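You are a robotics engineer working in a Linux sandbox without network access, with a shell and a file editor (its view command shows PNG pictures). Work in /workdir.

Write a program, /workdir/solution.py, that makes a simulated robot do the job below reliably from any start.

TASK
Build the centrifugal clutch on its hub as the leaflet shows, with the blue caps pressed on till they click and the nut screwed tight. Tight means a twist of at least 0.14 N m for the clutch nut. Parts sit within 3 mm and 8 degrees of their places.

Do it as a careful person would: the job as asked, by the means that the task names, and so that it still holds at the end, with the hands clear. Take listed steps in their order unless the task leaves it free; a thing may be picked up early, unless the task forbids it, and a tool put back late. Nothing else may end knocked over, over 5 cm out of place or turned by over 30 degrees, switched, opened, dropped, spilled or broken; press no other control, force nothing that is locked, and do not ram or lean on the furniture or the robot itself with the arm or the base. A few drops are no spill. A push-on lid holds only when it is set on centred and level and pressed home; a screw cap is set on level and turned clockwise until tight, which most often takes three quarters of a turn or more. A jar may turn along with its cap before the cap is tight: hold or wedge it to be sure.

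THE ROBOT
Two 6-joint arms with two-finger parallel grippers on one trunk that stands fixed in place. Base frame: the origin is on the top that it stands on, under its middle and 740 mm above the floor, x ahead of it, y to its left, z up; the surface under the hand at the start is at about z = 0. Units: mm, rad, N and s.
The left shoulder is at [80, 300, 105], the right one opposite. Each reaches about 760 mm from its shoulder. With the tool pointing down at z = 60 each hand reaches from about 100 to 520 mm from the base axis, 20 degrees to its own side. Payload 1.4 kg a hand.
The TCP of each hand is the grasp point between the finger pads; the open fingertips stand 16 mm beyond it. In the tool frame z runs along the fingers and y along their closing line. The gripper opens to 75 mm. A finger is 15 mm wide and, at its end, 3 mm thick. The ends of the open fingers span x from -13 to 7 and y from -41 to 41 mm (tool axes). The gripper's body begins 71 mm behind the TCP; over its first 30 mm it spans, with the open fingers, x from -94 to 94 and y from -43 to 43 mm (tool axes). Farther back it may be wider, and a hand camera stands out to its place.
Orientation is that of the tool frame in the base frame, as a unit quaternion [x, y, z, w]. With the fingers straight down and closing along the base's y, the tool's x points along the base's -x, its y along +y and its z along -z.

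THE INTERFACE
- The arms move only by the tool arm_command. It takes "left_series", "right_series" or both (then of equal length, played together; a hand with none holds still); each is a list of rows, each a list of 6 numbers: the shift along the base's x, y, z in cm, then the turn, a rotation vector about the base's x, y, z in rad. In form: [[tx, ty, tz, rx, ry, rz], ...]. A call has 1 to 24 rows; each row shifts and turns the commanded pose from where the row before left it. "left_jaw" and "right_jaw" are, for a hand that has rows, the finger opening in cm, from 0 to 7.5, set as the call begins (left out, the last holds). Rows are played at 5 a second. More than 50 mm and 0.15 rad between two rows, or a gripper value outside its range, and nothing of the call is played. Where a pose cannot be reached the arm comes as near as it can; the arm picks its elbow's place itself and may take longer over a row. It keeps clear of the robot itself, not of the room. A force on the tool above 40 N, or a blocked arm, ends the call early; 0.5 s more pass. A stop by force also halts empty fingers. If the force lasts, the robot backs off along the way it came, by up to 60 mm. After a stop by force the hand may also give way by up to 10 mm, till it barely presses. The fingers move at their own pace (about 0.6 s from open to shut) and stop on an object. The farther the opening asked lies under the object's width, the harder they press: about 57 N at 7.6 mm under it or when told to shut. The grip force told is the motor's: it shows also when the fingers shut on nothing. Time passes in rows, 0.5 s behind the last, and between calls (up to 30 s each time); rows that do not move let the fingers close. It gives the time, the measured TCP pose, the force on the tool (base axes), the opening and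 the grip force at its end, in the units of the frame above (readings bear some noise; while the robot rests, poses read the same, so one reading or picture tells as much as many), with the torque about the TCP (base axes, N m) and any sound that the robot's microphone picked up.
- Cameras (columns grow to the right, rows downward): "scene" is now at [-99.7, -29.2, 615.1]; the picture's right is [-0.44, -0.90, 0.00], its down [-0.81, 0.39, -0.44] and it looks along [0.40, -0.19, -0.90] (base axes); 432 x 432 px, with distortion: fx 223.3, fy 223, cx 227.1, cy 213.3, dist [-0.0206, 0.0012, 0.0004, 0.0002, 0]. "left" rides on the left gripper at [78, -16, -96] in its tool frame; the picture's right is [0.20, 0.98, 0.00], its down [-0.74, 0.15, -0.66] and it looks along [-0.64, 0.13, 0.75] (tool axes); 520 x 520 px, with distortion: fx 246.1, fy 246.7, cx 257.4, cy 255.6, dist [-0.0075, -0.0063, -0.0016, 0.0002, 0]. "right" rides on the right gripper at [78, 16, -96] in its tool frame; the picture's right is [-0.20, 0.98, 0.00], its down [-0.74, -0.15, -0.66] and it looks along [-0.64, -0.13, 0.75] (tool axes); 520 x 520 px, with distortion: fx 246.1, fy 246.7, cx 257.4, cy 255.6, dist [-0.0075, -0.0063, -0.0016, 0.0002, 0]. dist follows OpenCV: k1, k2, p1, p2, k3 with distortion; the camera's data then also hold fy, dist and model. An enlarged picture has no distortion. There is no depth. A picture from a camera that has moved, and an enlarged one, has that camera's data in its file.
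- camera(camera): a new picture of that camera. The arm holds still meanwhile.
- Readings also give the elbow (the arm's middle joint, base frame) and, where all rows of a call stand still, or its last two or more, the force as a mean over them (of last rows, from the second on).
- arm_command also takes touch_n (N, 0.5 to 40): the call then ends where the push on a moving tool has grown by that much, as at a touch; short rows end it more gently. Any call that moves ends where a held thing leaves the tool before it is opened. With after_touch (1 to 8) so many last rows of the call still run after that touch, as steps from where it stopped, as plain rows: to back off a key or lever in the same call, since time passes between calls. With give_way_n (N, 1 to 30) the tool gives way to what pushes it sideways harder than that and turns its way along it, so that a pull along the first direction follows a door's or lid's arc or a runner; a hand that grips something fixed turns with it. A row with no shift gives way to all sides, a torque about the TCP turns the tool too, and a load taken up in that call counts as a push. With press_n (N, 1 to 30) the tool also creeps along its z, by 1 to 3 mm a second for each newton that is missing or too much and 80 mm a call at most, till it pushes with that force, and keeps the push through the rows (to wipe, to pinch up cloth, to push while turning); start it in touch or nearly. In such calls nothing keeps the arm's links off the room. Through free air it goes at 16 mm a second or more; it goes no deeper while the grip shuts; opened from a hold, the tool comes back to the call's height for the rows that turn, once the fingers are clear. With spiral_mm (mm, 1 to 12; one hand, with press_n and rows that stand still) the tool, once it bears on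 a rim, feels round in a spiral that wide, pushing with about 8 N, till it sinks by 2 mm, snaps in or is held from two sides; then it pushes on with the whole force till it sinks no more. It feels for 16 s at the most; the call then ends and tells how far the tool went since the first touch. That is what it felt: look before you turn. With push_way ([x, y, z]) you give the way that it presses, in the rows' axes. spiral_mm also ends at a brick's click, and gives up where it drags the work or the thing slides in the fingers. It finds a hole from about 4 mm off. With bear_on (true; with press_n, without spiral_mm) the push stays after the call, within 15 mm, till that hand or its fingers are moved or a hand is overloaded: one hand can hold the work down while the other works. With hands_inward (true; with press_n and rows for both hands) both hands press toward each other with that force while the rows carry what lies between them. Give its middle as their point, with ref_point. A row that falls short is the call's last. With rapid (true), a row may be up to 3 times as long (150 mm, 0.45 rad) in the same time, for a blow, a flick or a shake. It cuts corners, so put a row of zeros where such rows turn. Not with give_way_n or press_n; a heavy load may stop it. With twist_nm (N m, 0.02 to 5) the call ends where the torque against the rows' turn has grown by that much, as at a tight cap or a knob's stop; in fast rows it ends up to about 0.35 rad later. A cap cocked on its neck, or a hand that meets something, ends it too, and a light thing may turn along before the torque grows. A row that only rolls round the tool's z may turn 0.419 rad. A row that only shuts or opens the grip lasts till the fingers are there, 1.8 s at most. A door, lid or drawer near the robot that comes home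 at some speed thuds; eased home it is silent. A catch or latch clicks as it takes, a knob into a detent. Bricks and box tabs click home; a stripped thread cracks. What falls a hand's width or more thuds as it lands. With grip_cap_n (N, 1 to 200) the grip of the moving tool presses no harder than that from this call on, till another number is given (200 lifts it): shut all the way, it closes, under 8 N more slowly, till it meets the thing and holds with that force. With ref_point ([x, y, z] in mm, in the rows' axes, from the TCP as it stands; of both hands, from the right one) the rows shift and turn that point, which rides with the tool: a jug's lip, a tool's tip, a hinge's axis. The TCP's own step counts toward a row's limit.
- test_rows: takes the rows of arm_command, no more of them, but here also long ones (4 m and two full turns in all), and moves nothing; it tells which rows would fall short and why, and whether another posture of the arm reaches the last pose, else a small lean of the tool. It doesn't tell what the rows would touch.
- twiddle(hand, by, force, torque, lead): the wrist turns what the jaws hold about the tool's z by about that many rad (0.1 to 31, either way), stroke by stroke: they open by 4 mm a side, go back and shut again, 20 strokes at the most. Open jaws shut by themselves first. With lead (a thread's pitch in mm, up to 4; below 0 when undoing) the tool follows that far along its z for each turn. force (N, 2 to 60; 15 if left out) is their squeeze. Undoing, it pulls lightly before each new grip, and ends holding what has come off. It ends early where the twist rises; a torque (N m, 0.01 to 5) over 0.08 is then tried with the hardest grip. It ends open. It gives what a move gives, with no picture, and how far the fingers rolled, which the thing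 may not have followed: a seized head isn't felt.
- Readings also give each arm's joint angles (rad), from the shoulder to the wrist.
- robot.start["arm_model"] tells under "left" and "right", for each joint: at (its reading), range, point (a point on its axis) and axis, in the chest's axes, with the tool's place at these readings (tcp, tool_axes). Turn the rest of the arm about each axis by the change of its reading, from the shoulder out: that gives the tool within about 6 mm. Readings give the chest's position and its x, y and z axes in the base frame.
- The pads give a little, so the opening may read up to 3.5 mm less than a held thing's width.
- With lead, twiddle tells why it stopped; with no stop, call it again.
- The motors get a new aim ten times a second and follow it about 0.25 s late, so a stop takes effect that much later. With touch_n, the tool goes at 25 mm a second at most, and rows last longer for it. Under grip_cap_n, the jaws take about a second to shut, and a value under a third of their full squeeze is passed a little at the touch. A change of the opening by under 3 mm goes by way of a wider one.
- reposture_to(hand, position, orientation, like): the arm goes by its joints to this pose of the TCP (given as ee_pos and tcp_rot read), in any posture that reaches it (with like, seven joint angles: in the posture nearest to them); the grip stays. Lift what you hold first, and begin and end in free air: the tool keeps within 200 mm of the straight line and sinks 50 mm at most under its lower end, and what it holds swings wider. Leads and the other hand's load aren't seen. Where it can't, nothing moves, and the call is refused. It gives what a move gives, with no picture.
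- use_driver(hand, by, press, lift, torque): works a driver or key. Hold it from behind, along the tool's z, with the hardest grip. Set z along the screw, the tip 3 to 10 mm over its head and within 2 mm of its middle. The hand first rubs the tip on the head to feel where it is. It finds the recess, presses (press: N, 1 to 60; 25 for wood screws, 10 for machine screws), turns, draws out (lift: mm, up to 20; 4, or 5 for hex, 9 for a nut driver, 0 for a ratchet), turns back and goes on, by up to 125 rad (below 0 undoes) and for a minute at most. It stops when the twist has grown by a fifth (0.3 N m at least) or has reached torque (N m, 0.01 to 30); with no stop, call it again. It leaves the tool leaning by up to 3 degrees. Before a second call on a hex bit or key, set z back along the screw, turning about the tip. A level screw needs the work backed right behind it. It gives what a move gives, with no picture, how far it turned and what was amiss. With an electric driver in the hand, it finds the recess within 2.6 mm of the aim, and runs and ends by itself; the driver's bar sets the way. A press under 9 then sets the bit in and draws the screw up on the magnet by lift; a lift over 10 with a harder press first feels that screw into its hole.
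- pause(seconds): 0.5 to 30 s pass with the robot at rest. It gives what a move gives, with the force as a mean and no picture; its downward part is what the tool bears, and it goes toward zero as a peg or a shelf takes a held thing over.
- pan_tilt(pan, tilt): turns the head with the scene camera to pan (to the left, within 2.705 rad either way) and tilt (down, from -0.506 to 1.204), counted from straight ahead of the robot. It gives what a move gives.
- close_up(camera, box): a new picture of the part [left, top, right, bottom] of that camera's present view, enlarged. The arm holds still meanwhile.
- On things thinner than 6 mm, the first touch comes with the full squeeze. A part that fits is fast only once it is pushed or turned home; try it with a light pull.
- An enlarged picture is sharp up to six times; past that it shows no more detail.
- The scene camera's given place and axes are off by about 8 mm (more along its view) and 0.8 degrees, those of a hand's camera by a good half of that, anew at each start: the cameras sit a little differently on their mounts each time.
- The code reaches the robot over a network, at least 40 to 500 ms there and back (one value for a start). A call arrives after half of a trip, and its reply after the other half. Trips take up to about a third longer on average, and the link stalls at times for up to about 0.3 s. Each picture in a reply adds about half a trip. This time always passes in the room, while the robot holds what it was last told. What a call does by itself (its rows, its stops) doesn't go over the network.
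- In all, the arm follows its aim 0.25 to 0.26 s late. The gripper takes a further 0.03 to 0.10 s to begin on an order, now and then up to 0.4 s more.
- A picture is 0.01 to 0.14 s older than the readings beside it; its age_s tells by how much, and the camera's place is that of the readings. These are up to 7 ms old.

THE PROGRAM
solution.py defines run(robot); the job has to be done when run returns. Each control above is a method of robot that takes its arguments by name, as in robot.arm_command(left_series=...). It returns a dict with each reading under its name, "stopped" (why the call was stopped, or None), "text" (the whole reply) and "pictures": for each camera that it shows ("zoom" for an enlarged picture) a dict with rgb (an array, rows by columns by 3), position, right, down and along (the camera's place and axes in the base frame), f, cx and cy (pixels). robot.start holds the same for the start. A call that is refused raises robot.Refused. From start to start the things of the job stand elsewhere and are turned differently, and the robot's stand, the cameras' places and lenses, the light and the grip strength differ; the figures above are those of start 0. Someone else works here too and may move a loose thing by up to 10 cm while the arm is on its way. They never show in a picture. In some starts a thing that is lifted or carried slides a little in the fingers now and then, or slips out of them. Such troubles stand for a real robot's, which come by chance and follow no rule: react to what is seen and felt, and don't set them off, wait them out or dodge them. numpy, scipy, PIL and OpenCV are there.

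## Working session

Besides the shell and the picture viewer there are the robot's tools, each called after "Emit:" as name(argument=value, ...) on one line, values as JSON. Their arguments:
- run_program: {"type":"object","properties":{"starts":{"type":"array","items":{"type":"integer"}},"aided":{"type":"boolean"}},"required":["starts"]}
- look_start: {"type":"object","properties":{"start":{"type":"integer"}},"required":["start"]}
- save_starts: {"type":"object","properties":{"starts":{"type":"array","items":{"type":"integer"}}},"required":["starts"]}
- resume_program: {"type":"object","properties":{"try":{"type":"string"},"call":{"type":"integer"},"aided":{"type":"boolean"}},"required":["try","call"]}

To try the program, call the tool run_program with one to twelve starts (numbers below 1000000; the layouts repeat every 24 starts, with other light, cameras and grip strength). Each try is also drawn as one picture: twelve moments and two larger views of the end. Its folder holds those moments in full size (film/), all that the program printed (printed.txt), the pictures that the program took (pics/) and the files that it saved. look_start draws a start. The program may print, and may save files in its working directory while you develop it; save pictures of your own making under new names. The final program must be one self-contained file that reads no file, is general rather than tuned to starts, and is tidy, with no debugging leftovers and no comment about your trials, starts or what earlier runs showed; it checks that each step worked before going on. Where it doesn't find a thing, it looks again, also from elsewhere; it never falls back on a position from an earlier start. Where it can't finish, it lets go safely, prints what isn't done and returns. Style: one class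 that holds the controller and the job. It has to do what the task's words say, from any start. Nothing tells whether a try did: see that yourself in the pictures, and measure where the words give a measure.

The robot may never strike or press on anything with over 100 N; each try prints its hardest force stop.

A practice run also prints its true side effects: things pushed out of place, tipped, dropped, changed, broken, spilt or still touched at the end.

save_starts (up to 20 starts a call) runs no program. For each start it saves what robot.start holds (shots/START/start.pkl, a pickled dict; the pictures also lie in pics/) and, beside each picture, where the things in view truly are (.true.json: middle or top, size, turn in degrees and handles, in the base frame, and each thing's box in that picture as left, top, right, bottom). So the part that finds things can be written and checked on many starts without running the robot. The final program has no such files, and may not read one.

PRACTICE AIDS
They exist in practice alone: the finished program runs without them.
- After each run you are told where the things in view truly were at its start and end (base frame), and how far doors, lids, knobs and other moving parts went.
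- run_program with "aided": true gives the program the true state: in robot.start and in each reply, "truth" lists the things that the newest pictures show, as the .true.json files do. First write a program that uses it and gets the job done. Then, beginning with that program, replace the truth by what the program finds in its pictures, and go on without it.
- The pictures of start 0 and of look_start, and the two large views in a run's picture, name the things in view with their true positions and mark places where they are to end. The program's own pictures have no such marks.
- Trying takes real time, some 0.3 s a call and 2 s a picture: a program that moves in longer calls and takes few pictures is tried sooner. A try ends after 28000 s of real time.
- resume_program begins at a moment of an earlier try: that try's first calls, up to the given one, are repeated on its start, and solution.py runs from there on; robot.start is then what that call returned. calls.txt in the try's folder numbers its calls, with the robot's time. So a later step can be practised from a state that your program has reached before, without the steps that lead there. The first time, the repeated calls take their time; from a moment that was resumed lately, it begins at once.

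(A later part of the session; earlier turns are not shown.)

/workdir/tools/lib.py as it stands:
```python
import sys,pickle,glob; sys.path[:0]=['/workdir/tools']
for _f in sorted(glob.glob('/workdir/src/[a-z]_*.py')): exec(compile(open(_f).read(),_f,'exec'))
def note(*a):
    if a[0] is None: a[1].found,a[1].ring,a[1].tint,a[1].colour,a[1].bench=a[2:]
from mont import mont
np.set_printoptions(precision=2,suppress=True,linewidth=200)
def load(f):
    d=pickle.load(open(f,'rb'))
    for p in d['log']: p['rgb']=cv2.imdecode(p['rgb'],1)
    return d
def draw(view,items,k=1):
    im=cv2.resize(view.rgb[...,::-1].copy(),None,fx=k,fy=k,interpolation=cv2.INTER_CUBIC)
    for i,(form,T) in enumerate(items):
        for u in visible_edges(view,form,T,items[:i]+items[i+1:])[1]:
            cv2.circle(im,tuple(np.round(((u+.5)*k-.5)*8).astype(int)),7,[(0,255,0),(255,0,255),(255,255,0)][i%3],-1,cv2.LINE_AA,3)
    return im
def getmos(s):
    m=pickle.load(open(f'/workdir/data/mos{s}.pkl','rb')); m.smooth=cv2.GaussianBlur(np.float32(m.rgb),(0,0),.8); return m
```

```bash
cd /workdir && sed -n 380,630p src/e_job.py
```

```text
        self.rank(self.loose + self.runners_up + [Record(name=name, pose=T, merit=merit, by_hand=merit > SURE)])

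    def forget(self, part):
        self.loose, self.runners_up = ([each for each in parts if each is not part] for parts in (self.loose, self.runners_up))

    def doubts(self, part):
        """How often a hand has looked at this part in vain."""
        return sum(each.name == part.name and overlap(part, each) for each in self.mirages)

    def survey(self):
        """Look for all loose parts with the head. Returns which points of the work area it sees."""
        self.rest()
        whole = self.whole_view("scene")
        whole.pose = self.head
        wanted = {name: len(self.free_seats(name)) for name in STEPS if self.free_seats(name)}
        view = self.tiled_view("scene", whole, self.area, 66)
        found = find_parts(view, wanted, self.area, self.floors, self.built(JIG), self.bench_colour(whole))
        for part in found:
            part.by_hand, part.merit = False, part.merit - 0.15 * self.doubts(part)
        self.rank(found + [part for part in self.loose if part.by_hand])
        show(view, self.loose + self.runners_up, self.loose)
        return in_sight(whole, self.area, self.blocks())

    def survey_by_hand(self, name, point):
        """The same for one kind of part, with a hand's camera and round a point. It may also lie on the clutch."""
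        arm = min(self.arms, key=lambda arm: norm(arm.foot - point) + 60 * arm.resting)
        self.take_over(arm)
        self.look_at(arm, point)
        whole, patch = self.whole_view(arm.side), norm(self.area - point) < 170
        whole.pose = self.tool(arm) @ inv(arm.mount)
        view = self.tiled_view(arm.side, whole, self.area[patch], 200)
        self.mask_hand(arm, whole)
        self.mask_hand(arm, view)
        clutch = solid_blocks(SPINDLE, self.hub) + [each for part in self.fitted for each in part_blocks(part)]
        floors = self.floors + [each for each in clutch if each[3] >= 14]
        built, bench = self.built(JIG), self.bench_colour(whole)
        found = find_parts(view, {name: len(STEPS[name].seats)}, self.area[patch], floors, built, bench)
        seats = apply(self.hub, riding(np.array(STEPS[name].seats), KINDS[name].middle[None])[:, 0])
        likeliest, found = [part for part in found if norm(seats - middle(part)).min() > 12][:3], []
        for part in likeliest:
            T = inv(whole.pose) @ part.pose
            close = stitch(whole, [self.hand_view(arm, KINDS[name].form, T, 12)])
            self.mask_hand(arm, close)
            again = apart(match_part(close, name, project(close, apply(T, KINDS[name].middle)), floors, built, bench))
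            note(None, close, part, again)
            found += [Record(name=name, pose=each.pose, merit=max(each.merit, part.merit), by_hand=True)
                      for each in again[:1]]
        if not any(part.merit > SURE for part in found):
            self.mishaps.append(self.tool(arm))
        self.rank(found + [part for part in self.loose + self.runners_up if part.name != name or all(
            norm(middle(part) - middle(each)) > 20 for each in found if each.merit > SURE)])
        show(view, self.loose + self.runners_up, self.loose)
        return patch & in_sight(whole, self.area, self.blocks())

    def seek(self, name):
        """Loose parts of a kind that are known for sure. Till there is one, a hand looks at what is
        doubtful or tipped, the head looks again, and then the hands look where it is least well seen."""
        chances = np.exp(-(norm(self.area - self.hub[:3, 3]) / 400) ** 2)
        seen = self.survey() if self.unsure else None
        for least in [SURE] * 14 + [*np.linspace(SURE, LIKELY, 8)]:
            parts = [part for part in self.loose + self.runners_up if part.name == name]
            sure = [part for part in parts if (part.merit > least if part.by_hand else
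                                               part.merit > SURE and upright(part) and len(self.mishaps) < 2)]
            doubtful = [part for part in parts if part.merit > LIKELY and self.doubts(part) < 3]
            if sure:
                return sure[:len(self.free_seats(name))]
            if doubtful:
                self.forget(doubtful[0])
                self.survey_by_hand(name, middle(doubtful[0]))
                if not any(part.name == name and part.by_hand and part.merit > SURE for part in self.loose):
                    self.mirages.append(doubtful[0])
            elif seen is None:
                seen = self.survey()
            else:
                chances[seen] *= 0.05
                point = self.area[((norm(self.area - self.area[:, None]) < 70) @ chances).argmax()]
                seen = self.survey_by_hand(name, point) | (norm(self.area - point) < 50)
        raise RuntimeError(f"no {name} is to be seen")

    # ------------------------------------------------------------ planning

    def pose_costs(self, arm, poses, opening, rise, without=None):
        """How awkward each tool pose is: stretched out, near a joint's limit there or rise higher, near things or
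        the robot itself, with the camera's view blocked, or like one in which something went wrong."""
        joints = joints_to_reach(arm, poses)
        spare = np.minimum(slack(joints), slack(joints_to_reach(arm, shift(0, 0, rise) @ poses))).min(-1)
        truly = slack(true_joints(arm, shift(0, 0, rise) @ poses)).min(-1)
        costs = np.where((spare > 0.015) & (poses[..., 2, 2] < -0.6), 2 * np.exp(-np.abs(spare) / 0.05), np.inf)
        costs += 0.05 * joints[..., 5] ** 2 + np.clip(3 - 3 * joints[..., 2], 0, 2) + np.clip(-60 * truly, 0, 6)
        fair = np.isfinite(costs)
        if fair.any():
            poses, balls, blocks = poses[fair], hand_balls(opening), self.blocks(without)
            postures = np.array([joints[fair], joints_to_reach(arm, shift(0, 0, 40) @ poses)])
            sightline = np.c_[np.linspace(BETWEEN_TIPS, inv(arm.mount)[:3, 3], 14)[2:], np.full(12, 6)]
            costs[fair] += (crowding(clearance(poses, balls, blocks) / 2)
                            + crowding((clearance(poses, balls, self.floors) + 2) / 0.7)
                            + crowding(body_gap(arm, postures, opening).min(0) / 8)
                            + np.clip(1 - clearance(poses, sightline, blocks) / 5, 0, 1.5)
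                            + sum(2 * np.exp(-(norm((poses - T)[:, :2, 3]) / 25) ** 2 - (norm((poses - T)[:, :3, 0]) / 0.5) ** 2)
                                  for T in self.mishaps))
        return costs

    def plan(self, arm, part, places, rise, leans=LEANS):
        """The ways for an arm to take a part and set it on one of these places."""
        puts = np.array(places)[:, None] @ KINDS[part.name].turns
        tipped_grasps = end_grasps if tipping(part.pose) == tipping(places[0]) else righting_grasps
        for grasp in upright_grasps(part, leans) if upright(part) else tipped_grasps(part):
            taking = self.pose_costs(arm, part.pose @ grasp.taking, grasp.width + 11, 15, part)
            if np.isfinite(taking).any():
                putting = self.pose_costs(arm, puts @ grasp.putting, grasp.width + 4, rise, part).min(1)
                for index, place in enumerate(places):
                    yield Record(cost=grasp.cost + taking.min() + putting[index], arm=arm, part=part, index=index, place=place,
                                 taking=grasp.taking[taking.argmin()], putting=grasp.putting, width=grasp.width)

    def plan_fitting(self, parts):
        """The best way to put one of these parts of a kind on a free seat."""
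        name, step = parts[0].name, STEPS[parts[0].name]
        seats = [self.hub @ step.seats[seat] for seat in self.free_seats(name)]
        arms = [self.screwing_arm()] if name == "nut" else self.arms
        rise = step.entries[0] + 4 + KINDS[name].sag - seats[0][2, 3]
        return cheapest(plan for arm in arms for part in parts if upright(part)
                        for plan in self.plan(arm, part, seats, rise, [NUT_LEAN] if name == "nut" else LEANS))

    def plan_relay(self, parts, tipped):
        """The best way to set one of these parts on the bench, standing where it is easy
        to take and fit, or lying where it is easy to stand up."""
        name = parts[0].name
        parts = [part for part in parts if tipping(part.pose) - tipped in (0, 90)]
        if not parts:
            return cheapest([])
        places, stands = self.free_places(name, tipped), self.free_places(name, 0)
        onward = [cheapest(plan for arm in self.arms for plan in self.plan(arm, there, stands, 15)).cost + 3 if tipped
                  else self.plan_fitting([there]).cost for there in (Record(name=name, pose=place) for place in places)]
        plans = [plan for arm in self.arms for part in parts for plan in self.plan(arm, part, places, 15)]
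        for plan in plans:
            plan.cost += min(onward[plan.index], 50) + 1.5 + 2 * self.relays
        return cheapest(plans)

    def plan_drag(self, part):
        """The best way to draw a part, with shut fingertips on its top, toward where a hand can take it."""
        touches = np.array([turn @ pose(rot(Y * lean * DEG)) @ roll @ leaning(0)
                            for turn in turns_of(18) for lean in (0, 20, 35, 44, 50) for roll in turns_of(18)])
        touches = shift(*middle(part)[:2], highest(part)) @ touches
        stands, plans = self.free_places(part.name, 0), []
        blocks = self.blocks(part) + [floor for floor in self.floors if floor[2] > lowest(part) + 4]
        for arm, way in product(self.arms, 75 * turns_of(12)[:, :3, 0]):
            if gaps(middle(part) * [1, 1, 0] + np.linspace(way / 5, way, 5), blocks).min() > KINDS[part.name].radius:
                there = Record(name=part.name, pose=shift(*way) @ part.pose)
                onward = min(cheapest(self.plan(arm, there, stands, 15)).cost, 20) + norm(middle(there) - stands[0][:3, 3]) / 50
                costs = sum(self.pose_costs(arm, shift(*way * share) @ touches, 3, 10, part) for share in (0, 1))
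                plans.append(Record(cost=onward + costs.min(), arm=arm, part=part, touch=touches[costs.argmin()], way=way))
        return cheapest(plans)

    def free_places(self, name, tipped):
        """Poses for a part on the bare bench, with room round them, that both hands reach."""
        sort = KINDS[name]
        spots = self.area[(self.area[:, 0] > 140) & (norm(self.area - self.hub[:3, 3]) < 310)]
        room = gaps(spots, self.floors[1:] + self.blocks()) - sort.span
        stretch = np.max([norm((spots - arm.foot)[:, :2]) for arm in self.arms], 0)
        merit = np.minimum(room, 50) - np.maximum(stretch - 360, 0) / 4 - 500 * (room < 12)
        first = spots[merit.argmax()]
        second = spots[np.where(norm(spots - first) > 50, merit, -999).argmax()]
        part = Record(name=name, pose=pose(rot(X * tipped * DEG)) @ shift(*-sort.middle))
        turns = turns_of(12) if tipped else turns_of(8)[:max(8 // len(sort.turns), 1)]
        return [shift(*spot - lowest(part) * Z) @ turn @ part.pose for spot in (first, second) for turn in turns]

    def stroke(self, arm):
        """The nut's seat in turns 5 degrees apart, as far round clockwise as an arm can follow."""
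        seats = self.hub @ STEPS["nut"].seats[0] @ np.r_[turns_of(72), turns_of(72)][::-1]
        nut = next((part for part in self.fitted if part.name == "nut"), None)
        costs = self.pose_costs(arm, seats @ NUT_GRASP, 32, 9, nut)
        return max(np.split(seats, np.nonzero(costs > 7)[0]), key=len)[2:-3]

    def screwing_arm(self):
        return max(self.arms, key=lambda arm: len(self.stroke(arm)) - norm(arm.foot - self.hub[:3, 3]) / 20)

    def best_turn(self, arm, place, grasp, rise):
        """Of the turns in which the held part suits a place, the easiest for the arm."""
        places = place @ KINDS[arm.part.name].turns
        return places[self.pose_costs(arm, places @ grasp, arm.width + 4, rise, arm.part).argmin()]

    # ------------------------------------------------------------ handling parts

    def check_grip(self, arm):
        if abs(self.opening(arm) + 1 - arm.width) > 4:
            raise RuntimeError(f"the {arm.part.name} is not between the fingers")

    def pick(self, plan):
        """Take a part up. Returns False if what the hand learns on its way calls for a new plan."""
        arm, part, sort = plan.arm, plan.part, KINDS[plan.part.name]
        informed = arm.knows_hub
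        self.take_over(arm)
        if not informed:
            return False
        grasp, wide = plan.taking, plan.width + 11
        planned = part.pose @ grasp
        above = highest(part) - apply(planned, BETWEEN_TIPS)[2]
        self.travel(arm, raised(arm, planned, planned[2, 3] + above + 28), jaw=wide if self.opening(arm) > wide else None)
        if not self.sight_part(arm, part, 5, any_turn=True):
            self.forget(part)
            raise RuntimeError(f"the {part.name} is not where it was seen")
        target = part.pose @ grasp
        room = min(clearance(target, hand_balls(wide), self.blocks(part)), clearance(target, hand_balls(wide), self.floors[1:]) - 1)
        if room < -3 or norm(rotvec(inv(planned) @ target)) > 12 * DEG:
            return False
        if part.name == "cap" and self.is_reversed(arm, part):
            return False
        self.glide(arm, [joints_to_reach(arm, raised(arm, target, target[2, 3] + above + 5))], jaw=wide)
        if not self.is_allowed(arm, [joints_to_reach(arm, target)]):
            self.mishaps.append(target)
            return False
        if not self.sight_part(arm, part, 1):
            raise RuntimeError(f"the {part.name} is lost from sight")
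        target = part.pose @ grasp
        self.glide(arm, [joints_to_reach(arm, target)])
        self.settle(arm, BETWEEN_TIPS, apply(target, BETWEEN_TIPS), 0.9, 3)
        note("pick", part.name, step_of(inv(target) @ self.tool(arm)))
        if norm((self.tool(arm) - target)[:3, 3]) > 4:
            raise RuntimeError(f"the fingers do not get round the {part.name}")
        arm.part, arm.grasp, arm.width = part, plan.putting if upright(part) else grasp, plan.width
        self.forget(part)
        self.play(arm, [shift(0, 0, -2 * (part.name == "washer")) @ arm.aim], jaw=0, grip_cap_n=sort.force)
        note("grip", self.opening(arm), self.reading[arm.side + "_grip_force"])
        try:
            self.check_grip(arm)
            self.slide(arm, (14 + sort.sag / 2) * Z, 7)
            self.sight_load(arm)
        except RuntimeError:
            self.glide(arm, [joints_to_reach(arm, target)])
            self.let_go(arm, wide)
            raise
        return True

    def drag(self, plan):
        arm, part, expected = plan.arm, plan.part, middle(plan.part)
        self.take_over(arm)
        self.travel(arm, raised(arm, plan.touch, plan.touch[2, 3] + 25), jaw=40)
        self.forget(part)
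        if not self.sight_part(arm, part, 5, any_turn=True):
            raise RuntimeError(f"the {part.name} is not where it was seen")
        above = shift(*middle(part) - expected + 3 * Z) @ plan.touch
        self.glide(arm, [joints_to_reach(arm, above)], jaw=1)
        self.settle(arm, BETWEEN_TIPS, apply(above, BETWEEN_TIPS), 1.5)
        note("DRAG", step_of(inv(above) @ self.tool(arm)), plan.way)
        self.glide(arm, [joints_to_reach(arm, shift(*plan.way * share - 16 * Z) @ above) for share in np.linspace(0, 1, 12)])
        self.rise(arm, 5, 15, 35)
        self.remember(part.name, shift(*plan.way) @ part.pose, SURE)

    def let_go(self, arm, opening):
        """Take the load off the fingers, open them and draw them up."""
        arm.part = None
```

```bash
cd /workdir && cat src/b_models.py src/c_arm.py
```

```text
# ---------------------------------------------------------------- the clutch
# Every part has its origin in the middle of its foot and its axis along z.

PIN_CIRCLE = 37.7
DISC_TOP, LONG_PIN_TOP, SHORT_PIN_TOP, SHAFT_TOP = 39.1, 65.9, 52.9, 103.9

# The jig: the hub's red base, the peg board beside it with its two rails, and what sticks out of them.
BASE_YAW = -44 * DEG
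BASE, BOARD, RAILS = (0, 0, 72, 72, 8), (-12.6, 236.5, 87.6, 105.5, 8.6), (-12, 161, 18, 9, 16)
STUDS = [*[(x, y, 5.5, 12) for x in (-61.4, 61.4) for y in (-61.4, 61.4)],
         *[(x, y, 3.6, 10.5) for x in (-92.7, 68.7) for y in (137.8, 335)],
         *[(x, y, radius, 16) for x, radius in ((-11.5, 2.3), (-70.3, 3.3)) for y in (211.3, 261.7, 312)]]


def sleeve(radius, height, chamfer, face, foot, bore, closed=False):
    """A short tube, chamfered to this radius at its top face, and by so much at its foot."""
    rims = [rim(radius, foot), rim(radius, height - chamfer), rim(face, height), rim(bore, 0)]
    rims += [rim(face, 0)] * (foot > 0.5) + [rim(bore, height)] * (not closed)
    return join(tube(radius, 0, height - chamfer), tube(radius, height - chamfer, height, top_radius=face), *rims)


def spindle_shape():
    pieces = [tube(49.85, 33.7, DISC_TOP), rim(49.85, DISC_TOP), rim(49.85, 33.7), rim(14.2, 41.3),
              tube(7.5, 41.3, 87), tube(5, 89, 102.4), rim(4.35, SHAFT_TOP)]
    for k in range(6):
        at = polar(PIN_CIRCLE, 60 * k * DEG)
        radius, tip, top = (2.5, 1.77, SHORT_PIN_TOP) if k % 2 else (3.5, 2.47, LONG_PIN_TOP)
        pieces += [tube(radius, DISC_TOP, top - 1.5, at), rim(tip, top, at)]
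    return join(*pieces)


def slab(x, y, length, width, top):
    """A rectangle on the bench, given in the axes of the hub's base by its middle and half sides."""
    corners = [[x + i * length, y + j * width, 0] for i, j in ((1, 1), (-1, 1), (-1, -1), (1, -1))]
    return prism(apply(spin(BASE_YAW), corners)[:, :2], 0.7, top, 3)


def shoe_shape():
    """Its origin is the hub's axis, and its pivot hole lies on the x axis."""
    body, lining = np.linspace(-13.7, 89.8, 15) * DEG, np.linspace(12.2, 89.3, 13) * DEG
    return join(prism(np.r_[polar(49.16, body), polar(24.3, body[::-1])], 0, 15.4),
                prism(np.r_[polar(51.64, lining), polar(48, lining[::-1])], 0, 14.9),
                rim(6.6, 15.4, polar(PIN_CIRCLE, 0)), rim(6.6, 15.4, polar(PIN_CIRCLE, 60 * DEG)))


def plate_shape():
    holes = [rim(4.16, 1.7, polar(PIN_CIRCLE, 120 * k * DEG)) for k in range(3)]
    return join(tube(47.08, 0, 1.7, bore=22.1), rim(47.08, 1.7), tube(24.3, 1.7, 10.3, bore=22.1),
                rim(24.3, 10.3), rim(22.1, 10.3), rim(22.1, 0.4), *holes)


def drum_shape():
    teeth = (np.arange(48) // 4 * 30 + np.tile([-11, -2, 2, 11], 12)) * DEG
    sprocket = prism(polar(np.tile([18, 22.7, 22.7, 18], 12), teeth), 41.5, 46, 2.5)
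    sprocket.edges = sprocket.edges[sprocket.edges[:, 2] > 45.9]
    return join(tube(55.5, 0, 32), rim(55.5, 0), rim(54.9, 32.8), sprocket,
                tube(14.6, 33, 47.5), rim(14.6, 47.5), rim(11.9, 47.5))


def turns_of(count):
    return np.array([spin(2 * np.pi * k / count) for k in range(count)])


def kind(form, radius, height, turns, grain, width, tip, grips, force, foot=(0, 0), sag=0):
    """A kind of part. It looks the same in so many turns about its axis and is searched for with
    that grain. The fingers close on that width with that force, their tips so high above its
    foot; each grip gives the place between them and the direction of the hand's camera. The arm
    may sag by so much under its weight."""
    centre = np.r_[foot, height / 2]
    return Record(form=form, radius=radius, height=height, turns=turns_of(turns), grain=grain, width=width,
                  force=force, sag=sag, foot=np.r_[foot, 0], middle=centre, span=norm(form.edges[:, :3] - centre).max(),
                  grips=[shift(0, 0, tip) @ grip for grip in grips])


ROUND, CENTRED = 36, [np.eye(4)]
BUSH = sleeve(6.0, 16.15, 1.0, 5.19, 0.7, 4.33)
DAMPER = sleeve(6.02, 13.55, 0.85, 4.93, 1.1, 2.83)
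CAP = sleeve(6.64, 10.03, 1.1, 5.66, 0, 4.45, closed=True)
WASHER = sleeve(13.97, 2.94, 0.55, 13.56, 0.2, 6.0)
BEARING = join(tube(11.43, 0, 48.1), *[rim(r, z) for r in (11.52, 8.3) for z in (0, 48.1)])
NUT = join(prism(polar(11.07, 60 * np.arange(6) * DEG), 0, 15, 1), rim(5.25, 15), rim(5.25, 0))
SHOE_GRIPS = [spin(a * DEG) @ shift(36.9, 0, 0) @ spin(b * DEG) for a in (26, 38, 50) for b in (90, -90)]
KINDS = {
    "bush": kind(BUSH, 6, 16, ROUND, 0.4, 12, 5.5, CENTRED, 35),
    "damper": kind(DAMPER, 6, 13.6, ROUND, 0.4, 12, 4.5, CENTRED, 20),
    "shoe": kind(shoe_shape(), 14, 15.4, 1, 1.2, 29.5, 7, SHOE_GRIPS, 50, polar(34, 38 * DEG)),
    "plate": kind(plate_shape(), 47, 10.3, 3, 1.5, 48.6, 4, [spin(a * DEG) for a in range(0, 120, 15)], 45),
    "cap": kind(CAP, 6.6, 10, ROUND, 0.4, 13.2, 3.5, CENTRED, 35),
    "bearing": kind(BEARING, 11.4, 48, ROUND, 0.8, 22.8, 26, CENTRED, 35),
    "drum": kind(drum_shape(), 55.5, 47.5, 12, 1.5, 44.5, 36.5, [spin(15 * DEG)], 55, sag=18),
    "washer": kind(WASHER, 14, 2.9, ROUND, 0.6, 28, 0.2, CENTRED, 30),
    "nut": kind(NUT, 11, 15, 6, 0.6, 19, 5, CENTRED, 45),
}
SPINDLE = spindle_shape()
HUB = join(SPINDLE, slab(*BASE))
JIG = join(HUB, slab(*BOARD))
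LEAFLET = join(line([140, -210, 265], [0, -210, 3], 4), line([0, -210, 3], [0, 210, 3], 4),
               line([0, 210, 3], [140, 210, 265], 4))

# The leaflet's steps: each part's seats on the hub, the heights at which its foot meets a pin or
# a shoulder on the way down, and how far above its seat the fingers have to stop.
ON_PINS = turns_of(3)
STEPS = {name: Record(seats=seats, entries=entries, short=short) for name, seats, entries, short in [
    ("bush", ON_PINS @ shift(PIN_CIRCLE, 0, DISC_TOP), [LONG_PIN_TOP], 0),
    ("damper", ON_PINS @ spin(60 * DEG) @ shift(PIN_CIRCLE, 0, DISC_TOP), [SHORT_PIN_TOP], 0),
    ("shoe", ON_PINS @ shift(0, 0, DISC_TOP), [55.1], 8.5),
    ("plate", [shift(0, 0, 55.1)], [LONG_PIN_TOP], 0),
    ("cap", ON_PINS @ shift(PIN_CIRCLE, 0, 57.5), [LONG_PIN_TOP], 3),
    ("bearing", [shift(0, 0, 41.3)], [SHAFT_TOP, 89], 0),
    ("drum", [shift(0, 0, 41.3)], [89.4, 58], 0),
    ("washer", [shift(0, 0, 89.3)], [SHAFT_TOP], 4),
    ("nut", [shift(0, 0, 92.4)], [SHAFT_TOP], 9),
]}
PITCH = 1.5
TIGHT = 0.3  # N m: twice what the nut needs, as the torque is only reckoned from the motors

# One finger in the tool frame, with y counted from its pad: the tip and the wider root.
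FINGER_TIP = np.array([[4.72, 0, 15.75], [4.72, 2.84, 15.75], [-6.9, 0, 15.75], [-6.9, 2.84, 15.75],
                       [4.67, 0, -14], [4.67, 8.26, -14], [-30.3, 0, -14], [-30.3, 7, -14]])
FINGER_ROOT = np.r_[FINGER_TIP[4:], [[6.5, 0, -62], [6.5, 21, -62], [-68, 0, -62], [-68, 19, -62]]]
PALM = np.array([[x, y, z] for x in (-90, 8) for y in (-46, 46) for z in (-62, -100)])
BETWEEN_TIPS = np.array([-1.1, 0, 15.75])
DEEPER = shift(0, 0, 2.5)  # the fingertips reach past the middle of what is round between them
GAZE = np.array([-0.37, 0, 0.93])  # a direction in which the hand's camera sees past the fingers


def both_fingers(corners, opening):
    corners = corners + Y * opening / 2
    return [corners, corners * [1, -1, 1]]


def leaning(lean, place=(0, 0, 0)):
    """The tool's pose with its fingertips at a place, pointing down but for a lean about their closing line."""
    return pose(rot(Y * lean) @ rot(X * np.pi), place) @ shift(*-BETWEEN_TIPS)


def upright_grasps(part, leans):
    """The ways to take a standing part: the tool's poses in its frame as it is taken and put, the
    width between the pads, and what speaks against each. A pad bridges a shoe's hollow side, so
    there the middle between its slanting edges has to lie on the grip."""
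    sort = KINDS[part.name]
    for grip in sort.grips:
        for lean in np.array(leans) * DEG:
            grasp = grip @ leaning(lean, X * (3.4 - 9.7 * lean) * (part.name == "shoe"))
            yield Record(taking=sort.turns @ grasp, putting=grasp, width=sort.width, cost=3 * lean ** 2)


def righting_grasps(part):
    """The same for a tipped part. The hand takes it leaning one way and sets it down leaning the
    other, near enough to upright for it to fall on its foot; one on its head comes to lie."""
    sort, turns = KINDS[part.name], turns_of(ROUND)
    tall = sort.height > 30
    if part.name != "cap":
        turns = np.r_[turns, pose(rot(X * np.pi), Z * sort.height) @ turns]
    level = turns[np.abs((part.pose @ turns)[:, 2, 1]) < 0.1]
    for first, second, way in product((26, 32, 38), np.array([33, 38]) + 8 * tall, (DEG, -DEG)):
        taking, putting = (leaning((tipping(part.pose) - lean) * way, sort.middle + 14 * tall * Z) @ DEEPER
                           for lean in (first, 90 - second))
        yield Record(taking=level @ taking, putting=putting, width=sort.width, cost=(76 + 8 * tall - first - second) ** 2 / 60)


def end_grasps(part):
    """The same for a lying part that is carried by its two ends to where it can be righted."""
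    sort = KINDS[part.name]
    for way in (1, -1):
        grasp = pose(rot(X * way * np.pi / 2), sort.middle) @ leaning(0) @ DEEPER
        yield Record(taking=sort.turns @ grasp, putting=grasp, width=sort.height, cost=1)


def hand_balls(opening):
    """The hand with its camera as balls (x, y, z, radius), with more to spare away from the tips."""
    points = []
    for hull, levels in ((FINGER_TIP, (0, 0.3, 0.65)), (FINGER_ROOT, (0, 0.25, 0.5, 0.75, 1))):
        for level in levels:
            a, b, c, d = hull[:4] + level * (hull[4:] - hull[:4])
            points += [a, c, *np.linspace(b, d, 3 + int(norm(d - b) / 14))]
    points = np.vstack([*both_fingers(np.array(points), opening), PALM])
    bulges = [[85, 0, -104, 36], [40, 0, -120, 16], [-44, 0, -135, 40], [-44, 0, -175, 55]]
    return np.r_[np.c_[points, 0.03 * norm(points - BETWEEN_TIPS)], bulges]


# ---------------------------------------------------------------- room to move
# A block is an upright box with rounded corners: x, y, top, corner radius, half length, half width, yaw.

def block(at, top, radius, half=(0, 0), yaw=0):
    return [*at[:2], top, radius, *half, yaw]


def middle(part):
    return apply(part.pose, KINDS[part.name].middle)


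def lowest(part):
    return apply(part.pose, KINDS[part.name].form.edges[:, :3])[:, 2].min()


def highest(part):
    return apply(part.pose, KINDS[part.name].form.edges[:, :3])[:, 2].max()


def tipping(T):
    """0 for a part that stands, 90 for one that lies and 180 for one on its head."""
    return 90 * round(angle_between(T[:3, 2], Z) / (90 * DEG))


def upright(part):
    return not tipping(part.pose)


def solid_blocks(form, T):
    return [block(top, top[2], solid.radius) for solid in form.solids for top in apply(T, [[*solid.at, solid.z1]])]


def part_blocks(part):
    sort = KINDS[part.name]
    if part.name == "shoe":
        cores = np.c_[polar(38, np.linspace(0, 76, 5) * DEG), np.full(5, sort.height / 2)]
    elif part.pose[2, 2] < 0.99:
        cores = np.outer([0.2, 0.5, 0.8], Z * sort.height)
    else:
        return solid_blocks(sort.form, part.pose)
    return [block(core, highest(part), sort.radius) for core in apply(part.pose, cores)]


def gaps(points, blocks):
    """The distance of each point from the nearest block, negative inside one."""
    least = np.full(points.shape[:-1], 999.0)
    low, high = points.reshape(-1, 3).min(0), points.reshape(-1, 3).max(0)
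    for x, y, top, radius, length, width, yaw in blocks:
        if norm(np.clip([x, y, min(top, high[2])], low, high) - [x, y, min(top, high[2])]) > radius + length + width + 40:
            continue
        dx, dy = points[..., 0] - x, points[..., 1] - y
        if length:
            u = np.abs(dx * np.cos(yaw) + dy * np.sin(yaw)) - length
            v = np.abs(dy * np.cos(yaw) - dx * np.sin(yaw)) - width
            beside = np.maximum(u, v) - radius
        else:
            beside = np.hypot(dx, dy) - radius
        least = np.minimum(least, np.maximum(beside, points[..., 2] - top))
    return least


def riding(poses, balls):
    """For each tool pose, the middles of the balls that ride on the tool."""
    return balls[:, :3] @ np.swapaxes(poses[..., :3, :3], -1, -2) + poses[..., None, :3, 3]


def clearance(poses, balls, blocks):
    return (gaps(np.float32(riding(poses, balls)), blocks) - balls[:, 3]).min(-1)


def crowding(room):
    """A cost that fades with room and has no end below -1."""
    return np.where(room > -1, 4 * np.exp(-np.maximum(room, -1)), np.inf)


def cheapest(plans):
    return min(plans, key=lambda plan: plan.cost, default=Record(cost=np.inf))


def scenery_blocks(leaflet, hub):
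    """The leaning leaflet as a flight of steps, whatever stands at the back of the bench, and the robot's feet."""
    back = block(apply(hub @ spin(BASE_YAW), 515 * X), 115, 0, (200, 900), heading(hub[:, 0]) + BASE_YAW)
    steps = [block(apply(leaflet, [150 + x, 0, 0]), 1.9 * x + 38, 0, (150, 210), heading(leaflet[:, 0]))
             for x in range(0, 140, 20)]
    feet = [each for foot in ARM_FEET.values() for each in (block(foot, 4, 0, (38, 102)), block(foot, 140, 40))]
    return steps + feet + [back, block((-5, 0), 15, 62)]


def jig_blocks(hub):
    """The floors that parts may rest on, and the things that stick out of them."""
    base = hub @ spin(BASE_YAW)
    slabs = [block(apply(base, [x, y, 0]), top, 0, half, heading(base[:, 0])) for x, y, *half, top in (BASE, BOARD, RAILS)]
    studs = [block(apply(base, [x, y, 0]), top, radius) for x, y, radius, top in STUDS]
    return [block((0, 0), 0, 5000), *slabs[:2]], slabs[2:] + studs + solid_blocks(SPINDLE, hub @ shift(0, 0, 1))


# ---------------------------------------------------------------- the arms
# Joint angles count about the axes below for both arms, from an arm stretched straight up.

ARM_FEET = {"left": np.array([60.0, 300, 105]), "right": np.array([60.0, -300, 105])}
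JOINT_AXES = [np.pad(np.cross(np.eye(3), axis), (0, 1)) for axis in (Z, Y, Y, Y, X, Z)]  # as cross products
LINKS = np.array([[20, 0, 0], [0, 0, 264], [-60, 0, 245], [0, 0, 74], [0, 0, 0], [44, 0, 166.3]])
JOINT_RANGE = np.array([[-2.58, -1.535, 0.3, -1.535, -1.535, -2.059],
                        [2.58, 2.059, 3.054, 1.535, 1.535, 2.059]])
REST = np.array([0, -0.6, 1.55, 0.4, 0, 0])
BACKLASH = 0.1 * DEG

# The mast and the arms' feet as capsules: start, run and radius.
BODY = [([26, 0, 0], 600 * Z - 261 * X, 6), ([-5, 0, 0], 13 * Z, 29),
        *[([x, y - 69, 25], 138 * Y, 16) for x, y, _ in ARM_FEET.values()],
        *[([x, y, 0], 97 * Z, 37) for x, y, _ in ARM_FEET.values()]]

# What makes an arm's readings differ from the truth: offsets of the six joints, and small steps
# of its foot, of its tool, and of its tool in the present posture alone. Usual values and spreads.
UNITS = np.r_[[DEG] * 6, [1, 1, 1, DEG, DEG, DEG] * 3]
USUAL_ERROR = UNITS * np.r_[0, 0.65, 0.2, 0, 0, 0, 0, 0, 0, 0, -1, 0, 1.3, 0, -0.8, 0, 0.15, -0.3, np.zeros(6)]
ERROR_SPREAD = UNITS * np.r_[1.2, 0.4, 0.5, 2.3, 1.5, 2.3, 10, 7, 2, 0.3, 0.3, 0.1,
                             0.5, 0.5, 0.5, 0.3, 0.3, 0.2, 0.9, 0.9, 0.9, 0.3, 0.3, 0.25]


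def tool_at(foot, joints):
    """The tool's pose for a set of joint angles, or for many."""
    T = shift(*foot)
    for axis, link, angle in zip(JOINT_AXES, LINKS, np.moveaxis(joints, -1, 0)[..., None, None]):
        T = T @ (np.eye(4) + np.sin(angle) * axis + (1 - np.cos(angle)) * (axis @ axis)) @ shift(*link)
    return T


def joints_for(foot, T):
    """The joint angles for a tool pose, or for many; out of range where it is out of reach."""
    R = T[..., :3, :3]
    wrist = T[..., :3, 3] - R @ LINKS[5] - foot
    turn = np.arctan2(wrist[..., 1], wrist[..., 0])
    cos, sin = np.cos(turn)[..., None], np.sin(turn)[..., None]
    outward, sideways = cos * R[..., 0, :] + sin * R[..., 1, :], cos * R[..., 1, :] - sin * R[..., 0, :]
    pitch = np.arctan2(outward[..., 2], R[..., 2, 2])
    pitch = wrap(pitch - 2) + 2
    out = norm(wrist[..., :2]) - LINKS[0, 0] - LINKS[3, 2] * np.sin(pitch)
    up = wrist[..., 2] - LINKS[3, 2] * np.cos(pitch)
    upper, fore = norm(LINKS[1:3])
    bend = np.arccos(np.clip((out ** 2 + up ** 2 - upper ** 2 - fore ** 2) / (2 * upper * fore), -1, 1))
    shoulder = np.arctan2(out, up) - np.arctan2(fore * np.sin(bend), upper + fore * np.cos(bend))
    elbow = bend - np.arctan2(LINKS[2, 0], LINKS[2, 2])
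    return np.stack([turn, shoulder, elbow, pitch - shoulder - elbow,
                     -np.arcsin(np.clip(sideways[..., 2], -1, 1)),
                     np.arctan2(sideways[..., 0], sideways[..., 1])], -1)


def slack(joints):
    """How far each joint is from its nearer limit."""
    return np.minimum(joints - JOINT_RANGE[0], JOINT_RANGE[1] - joints)


def body_gap(arm, joints, opening):
    """About how much nearer to its body the robot would let the hand come, for each set of joint angles."""
    balls = np.array([[91, -19 * np.sign(arm.foot[1]), -91, 36], [-45, 0, -176, 70]] +
                     [[x, side * y, z, radius] for side in (-1, 1) for x, y, z, radius in
                      ([-73, 25, -57, 52], [-8, 25, -57, 52], [-16, opening / 2, -20, 56], [0, opening / 2, 8, 44])])
    points, least = riding(tool_at(arm.foot, joints), balls), np.inf
    shoulder, elbow = (tool_at(arm.foot, joints[..., :count])[..., None, :3, 3] for count in (1, 2))
    for start, run, radius in [*BODY, (shoulder, elbow - shoulder, 20)]:
        along = np.clip(((points - start) * run).sum(-1) / norm(run) ** 2, 0, 1)[..., None]
        least = np.minimum(least, norm(points - start - along * run) - radius - balls[:, 3])
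    return least.min(-1)


def true_tool(arm, joints, error):
    """Where the tool is when the joints are read at these angles."""
    joints = joints + error[:6] + [arm.play, 0, 0, 0, 0, 0]
    return shift(*arm.foot) @ nudge(error[6:12]) @ tool_at(np.zeros(3), joints) @ nudge(error[12:18] + error[18:])


def joints_to_reach(arm, T):
    """The joint readings at which the tool truly is at this pose, or at these poses."""
    foot, tool = shift(*arm.foot) @ nudge(arm.error[6:12]), nudge(arm.error[12:18] + arm.error[18:])
    return joints_for(np.zeros(3), inv(foot) @ T @ inv(tool)) - arm.error[:6]


def true_joints(arm, T):
    """Where the joints themselves then stand: a wrist that is read askew also hides a longer or shorter reach."""
    return joints_for(-180 * arm.error[3] * X, inv(shift(*arm.foot) @ nudge(arm.error[6:12])) @ T)


def raised(arm, T, height, spare=0.01):
    """The pose lifted to a height, and leaning outward till elbow and wrist have so much to spare."""
    place = np.r_[T[:2, 3], height]
    across = np.cross(unit((place - arm.foot) * [1, 1, 0]), Z)
    poses = np.array([pose(rot(across * lean * DEG) @ T[:3, :3], place) for lean in range(0, 60, 2)])
    least = np.minimum(slack(joints_to_reach(arm, poses)), slack(true_joints(arm, poses)) + 0.02)
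    return poses[np.minimum(least[:, 2:4].min(1), spare).argmax()]


def sweep(foot, start, end):
    """Tool poses, a row apart, on the even way between two sets of joint angles."""
    fine = tool_at(foot, np.linspace(start, end, 9))
    steps = np.array([step_of(inv(a) @ b) for a, b in zip(fine, fine[1:])])
    rows = int(8 * max(norm(steps[:, :3]).max() / 42, norm(steps[:, 3:]).max() / 0.135)) + 1
    return list(tool_at(foot, np.linspace(start, end, rows + 1)[1:]))


def rows_along(way):
    """The rows of a command that lead from each of these poses to the next."""
    return [np.r_[(b - a)[:3, 3] / 10, rotvec(b @ inv(a))].tolist() for a, b in zip(way, way[1:])]
```

```bash
cd /workdir && cat /tmp/a.py; cat tools/fake.py; cat tools/harness.py; cat tools/sh.sh; cat tools/assemble.py
```

```text
import sys,time; sys.path.insert(0,'/workdir/tools')
from fake import *
b=fake('046_start100',310); print(b.arms[1].error/UNITS)
b.loose=[]
for xy in ([725,-522],[740,-527],[700,-515]):
  nut=Record(name='nut',pose=shift(*xy,0),merit=.9,by_hand=True); b.loose=[nut]
  t=time.time(); print(b.plan_fitting([nut]).cost,b.plan_relay([nut],0).cost); p=b.plan_drag(nut); print(p.cost,time.time()-t)
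  if p.cost<99:
    print(p.way,joints_to_reach(p.arm,p.touch),p.touch[:3,:3])
    nut.pose=shift(*p.way)@nut.pose; print(b.plan_fitting([nut]).cost,b.plan_relay([nut],0).cost)
"""builder from a checkpoint with a perfect fake robot"""
import sys,pickle; sys.path.insert(0,'/workdir/tools')
import lib
from lib import *
np.set_printoptions(precision=2,suppress=True,linewidth=170)
class Fake:
    Refused=KeyError
    def __init__(s,b): s.b=b; s.cmd={a.side:a.aim.copy() for a in b.arms}; s.way=[]
    def arm_command(s,**kw):
        r=dict(s.b.reading); r['stopped']=None; r['text']=''
        for side in s.cmd:
            A=s.cmd[side]
            for row in kw.get(side+'_series',[]):
                A=pose(rot(np.array(row[3:]))@A[:3,:3],A[:3,3]+10*np.array(row[:3])); s.way.append((side,A))
            s.cmd[side]=A; r[side+'_ee_pos']=A[:3,3]; r[side+'_tcp_rot']=Rotation.from_matrix(A[:3,:3]).as_quat()
        return r
    def test_rows(s,**kw): print('test_rows'); return {'text':''}
    def close_up(s,**kw): raise StopIteration
def fake(run,call):
    b=ClutchBuilder.__new__(ClutchBuilder); b.__dict__=pickle.load(open(f'/workdir/runs/{run}/ck{call}.pkl','rb'))
    b.reading=pickle.load(open(f'/workdir/runs/{run}/rd{call}.pkl','rb')); b.robot=Fake(b); return b
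def showway(b):
    for side,A in b.robot.way:
        a=[x for x in b.arms if x.side==side][0]
        print(side[0],A[:3,3].round(0),joints_for(a.foot,A),joints_for(a.foot,true_tool(a,joints_for(a.foot,A),a.error)),'%.0f'%body_gap(a,joints_for(a.foot,A),b.opening(a)))
"""dev harness: tracing, checkpoints, resume"""
import lib,os,time,traceback
from lib import *
S=Record(calls=0,n=0,log=None,t0=time.time(),truth={},spent={},limit=1400,troubles=0)
class Spy:
    def __init__(s,r): s.r=r; s.start=r.start; s.Refused=r.Refused
    def __getattr__(s,k):
        def f(**kw):
            S.calls+=1
            if S.calls>S.limit: raise KeyboardInterrupt('call limit')
            t=time.time(); r=getattr(s.r,k)(**kw); S.last=r; S.spent[k]=S.spent.get(k,0)+time.time()-t
            if r.get('pictures'): S.truth=r.get('truth')
            if k=='arm_command':
                with open('log.pkl','ab') as fh: pickle.dump((S.calls,kw,{a:b for a,b in r.items() if a not in('pictures','truth')}),fh)
            extra=[l for l in r['text'].split('\n') if not l.startswith(('stops so far','clock','left_','right_','left joints allow','right joints allow','chest','head')) and 'times; it has' not in l and l.strip() not in ('','taken')]
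            if extra: note('TEXT',k,' | '.join(extra)[:400])
            return r
        return f
def fmt(x):
    if isinstance(x,(np.ndarray,list)):
        x=np.array(x,float)
        if x.shape==(6,): x=x/UNITS[6:12]
        return '['+' '.join('%.1f'%v for v in x.ravel())+']'
    return '%.2f'%x if isinstance(x,(float,np.floating)) else str(x)
def note(*a):
    if a[0] is None:
        if not hasattr(a[1],'rgb'): a[1].dbg=(a[2].score,a[2].shown,a[3],a[4]); return
        view,p,f=a[1:]; f=sorted([q for q in f if norm(middle(q)-middle(p))<10],key=lambda q:-q.merit); im=view.rgb[...,::-1].copy()
        pickle.dump((Record(**{**view.__dict__,'smooth':None}),p),open('cl%d.pkl'%S.calls,'wb'))
        for q in f[:1]:
            for u in visible_edges(view,KINDS[p.name].form,inv(view.pose)@q.pose)[1]: cv2.circle(im,tuple(np.round(u*8).astype(int)),8,(0,255,0),-1,cv2.LINE_AA,3)
        cv2.imwrite('t%04d.jpg'%S.calls,im)
        other=[q for q in f if angle_between(q.pose[:3,2],f[0].pose[:3,2])>1]
        return note('close',p.name,p.merit,tipping(p.pose),'->',*([f[0].merit,tipping(f[0].pose),*f[0].dbg] if f else []),*(['other',other[0].merit] if other else []))
    if S.log is None: S.log=open('trace.txt','w')
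    print(S.calls,*map(fmt,a),file=S.log,flush=True)
    S.troubles=0 if a[0]=='CK' else S.troubles+(a[0]=='TROUBLE')
    if a[0]=='TROUBLE' and S.troubles>=5: raise KeyboardInterrupt('troubles')
def trace(view,tag,form,found,guess,others=()):
    if found: note(tag,found.score,found.shown,step_of(inv(guess)@found.pose))
    else: note(tag,'nothing')
    im=view.rgb[...,::-1].copy(); cv2.drawContours(im,cv2.findContours(view.masked,cv2.RETR_LIST,cv2.CHAIN_APPROX_SIMPLE)[0],-1,(255,0,255))
    for u in visible_edges(view,form,found.pose if found else guess,others)[1]: cv2.circle(im,tuple(np.round(u*8).astype(int)),8,(0,255,0),-1,cv2.LINE_AA,3)
    cv2.putText(im,'%s %.2f'%(tag,found.score if found else 0),(3,510),0,.6,(0,255,255),2); cv2.imwrite('t%04d.jpg'%S.calls,im,[1,85])
    name=[k for k,v in KINDS.items() if v.form is form]
    with open('views.pkl','ab') as f: pickle.dump(dict(call=S.calls,tag=tag,name=name[0] if name else 'hub',jpg=cv2.imencode('.jpg',view.rgb,[1,96,cv2.IMWRITE_JPEG_SAMPLING_FACTOR,cv2.IMWRITE_JPEG_SAMPLING_FACTOR_444])[1],lens=view.lens,mask=cv2.imencode('.png',view.masked)[1],guess=guess,found=found),f)
def checkpoint(b):
    pickle.dump({k:v for k,v in b.__dict__.items() if k not in('robot','reading')} | {'arms':[Record(**{**a.__dict__,'view':Record(**{**a.view.__dict__,'smooth':None,'rgb':[0]*520,'masked':None})}) for a in b.arms]},open('ck%d.pkl'%S.calls,'wb'))
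    note('CK','t=%.0f'%(time.time()-S.t0),'clock',b.reading.get('clock'))
    pickle.dump({k:v for k,v in b.reading.items() if k not in('pictures','truth')},open('rd%d.pkl'%S.calls,'wb'))
def show(view,found,likeliest):
    im=draw(view,[(KINDS[p.name].form,inv(view.pose)@p.pose) for p in likeliest][:0])
    for p in found:
        u=project(view,apply(inv(view.pose),middle(p))).astype(int); ok=any(p is q for q in likeliest)
        cv2.putText(im,'%s %.2f'%(p.name,p.merit),(int(u[0])+12,int(u[1])-10),0,.7,(0,255,0) if ok else (0,0,255),2); cv2.circle(im,(int(u[0]),int(u[1])),3,(255,255,0),-1)
    cv2.imwrite('t%04d.jpg'%S.calls,im,[1,80])
    pickle.dump(Record(**{**view.__dict__,'smooth':None,'masked':None,'rgb':cv2.imencode('.jpg',view.rgb,[1,96,cv2.IMWRITE_JPEG_SAMPLING_FACTOR,cv2.IMWRITE_JPEG_SAMPLING_FACTOR_444])[1]}),open('sv%d.pkl'%S.calls,'wb'))
    note('SURVEY',len(likeliest),' '.join('%s%s %.2f%s%s'%('' if any(p is q for q in likeliest) else '~',p.name,p.merit,'' if upright(p) else 'T','h'*p.by_hand) for p in found if p.by_hand or (p.merit<.66 and any(p is q for q in likeliest)) or (p.merit>.5 and not any(p is q for q in likeliest)) or (not upright(p) and any(p is q for q in likeliest))))
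lib.note,lib.trace,lib.checkpoint,lib.show=note,trace,checkpoint,show
def make(robot,resume=None):
    if not resume: return ClutchBuilder(Spy(robot))
    run,call=resume; b=ClutchBuilder.__new__(ClutchBuilder); b.__dict__=pickle.load(open(f'/workdir/runs/{run}/ck{call}.pkl','rb'))
    b.reading=pickle.load(open(f'/workdir/runs/{run}/rd{call}.pkl','rb')); b.robot=Spy(robot); S.calls=call; return b
def full(robot,resume=None):
    b=make(robot,resume)
    def f():
        undone=b.build(); b.insist(b.withdraw,tries=4); note('UNDONE',str(undone))
        v=b.enlarge('scene',b.whole_view('scene'),project(b.whole_view('scene'),apply(inv(b.head)@b.hub,[[0,0,60]]))); cv2.imwrite('end.jpg',v.rgb[...,::-1])
    go(f)
def go(f):
    try: f()
    except BaseException: note(traceback.format_exc()[-700:] if sys.exc_info()[0] is not KeyboardInterrupt else 'ABORT')
    note('END t=%.0f'%(time.time()-S.t0),time.strftime('%H:%M:%S'),str({k:int(v) for k,v in S.spent.items()}))
def tru(word): return [(t['centre'],t['yaw'],t['tilt']) for t in (S.last.get('truth') or []) if word in t['name']]
#!/bin/sh
grep -v -E "^[0-9]+ (sight [0-9.]+ 0.(5[5-9]|[6789])|pick|lag|load 0.(5[89]|[6789])|settled|grip|lowered|pressed|fingers 0.[789]|jig 0.[789]|PLAN [a-z]+ [0-3]\.|stroke [0-9]+ (10|9[5-9])|TEXT arm_command heard: snap)" $(/workdir/tools/tr.sh $1)/trace.txt | awk '$2=="CK"{next} $2=="INSPECT"{printf "%s:%s%s %s %s ", $1,$3,$4,$5,$6; n=1; next} {if(n)print ""; n=0; print}' | cut -c1-600
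"""python3 tools/assemble.py [dev|resume run call]  -> writes solution.py (final by default)"""
import sys,re,glob
if len(sys.argv)>1:
    arg='' if sys.argv[1]=='dev' else ',(%r,%s)'%(sys.argv[2],sys.argv[3])
    open('/workdir/solution.py','w').write("import sys; sys.path.insert(0,'/workdir/tools')\nfrom harness import *\ndef run(robot): full(robot%s)\n"%arg); sys.exit()
s=''.join(open(f).read() for f in sorted(glob.glob('/workdir/src/[a-z]_*.py')))
s=''.join(l for l in s.splitlines(True) if not re.match(r'\s+(note|trace|show|checkpoint)\(',l))
compile(s,'solution.py','exec'); open('/workdir/solution.py','w').write(s); print(len(s.splitlines()),'lines; longest',max(map(len,s.splitlines())))
```

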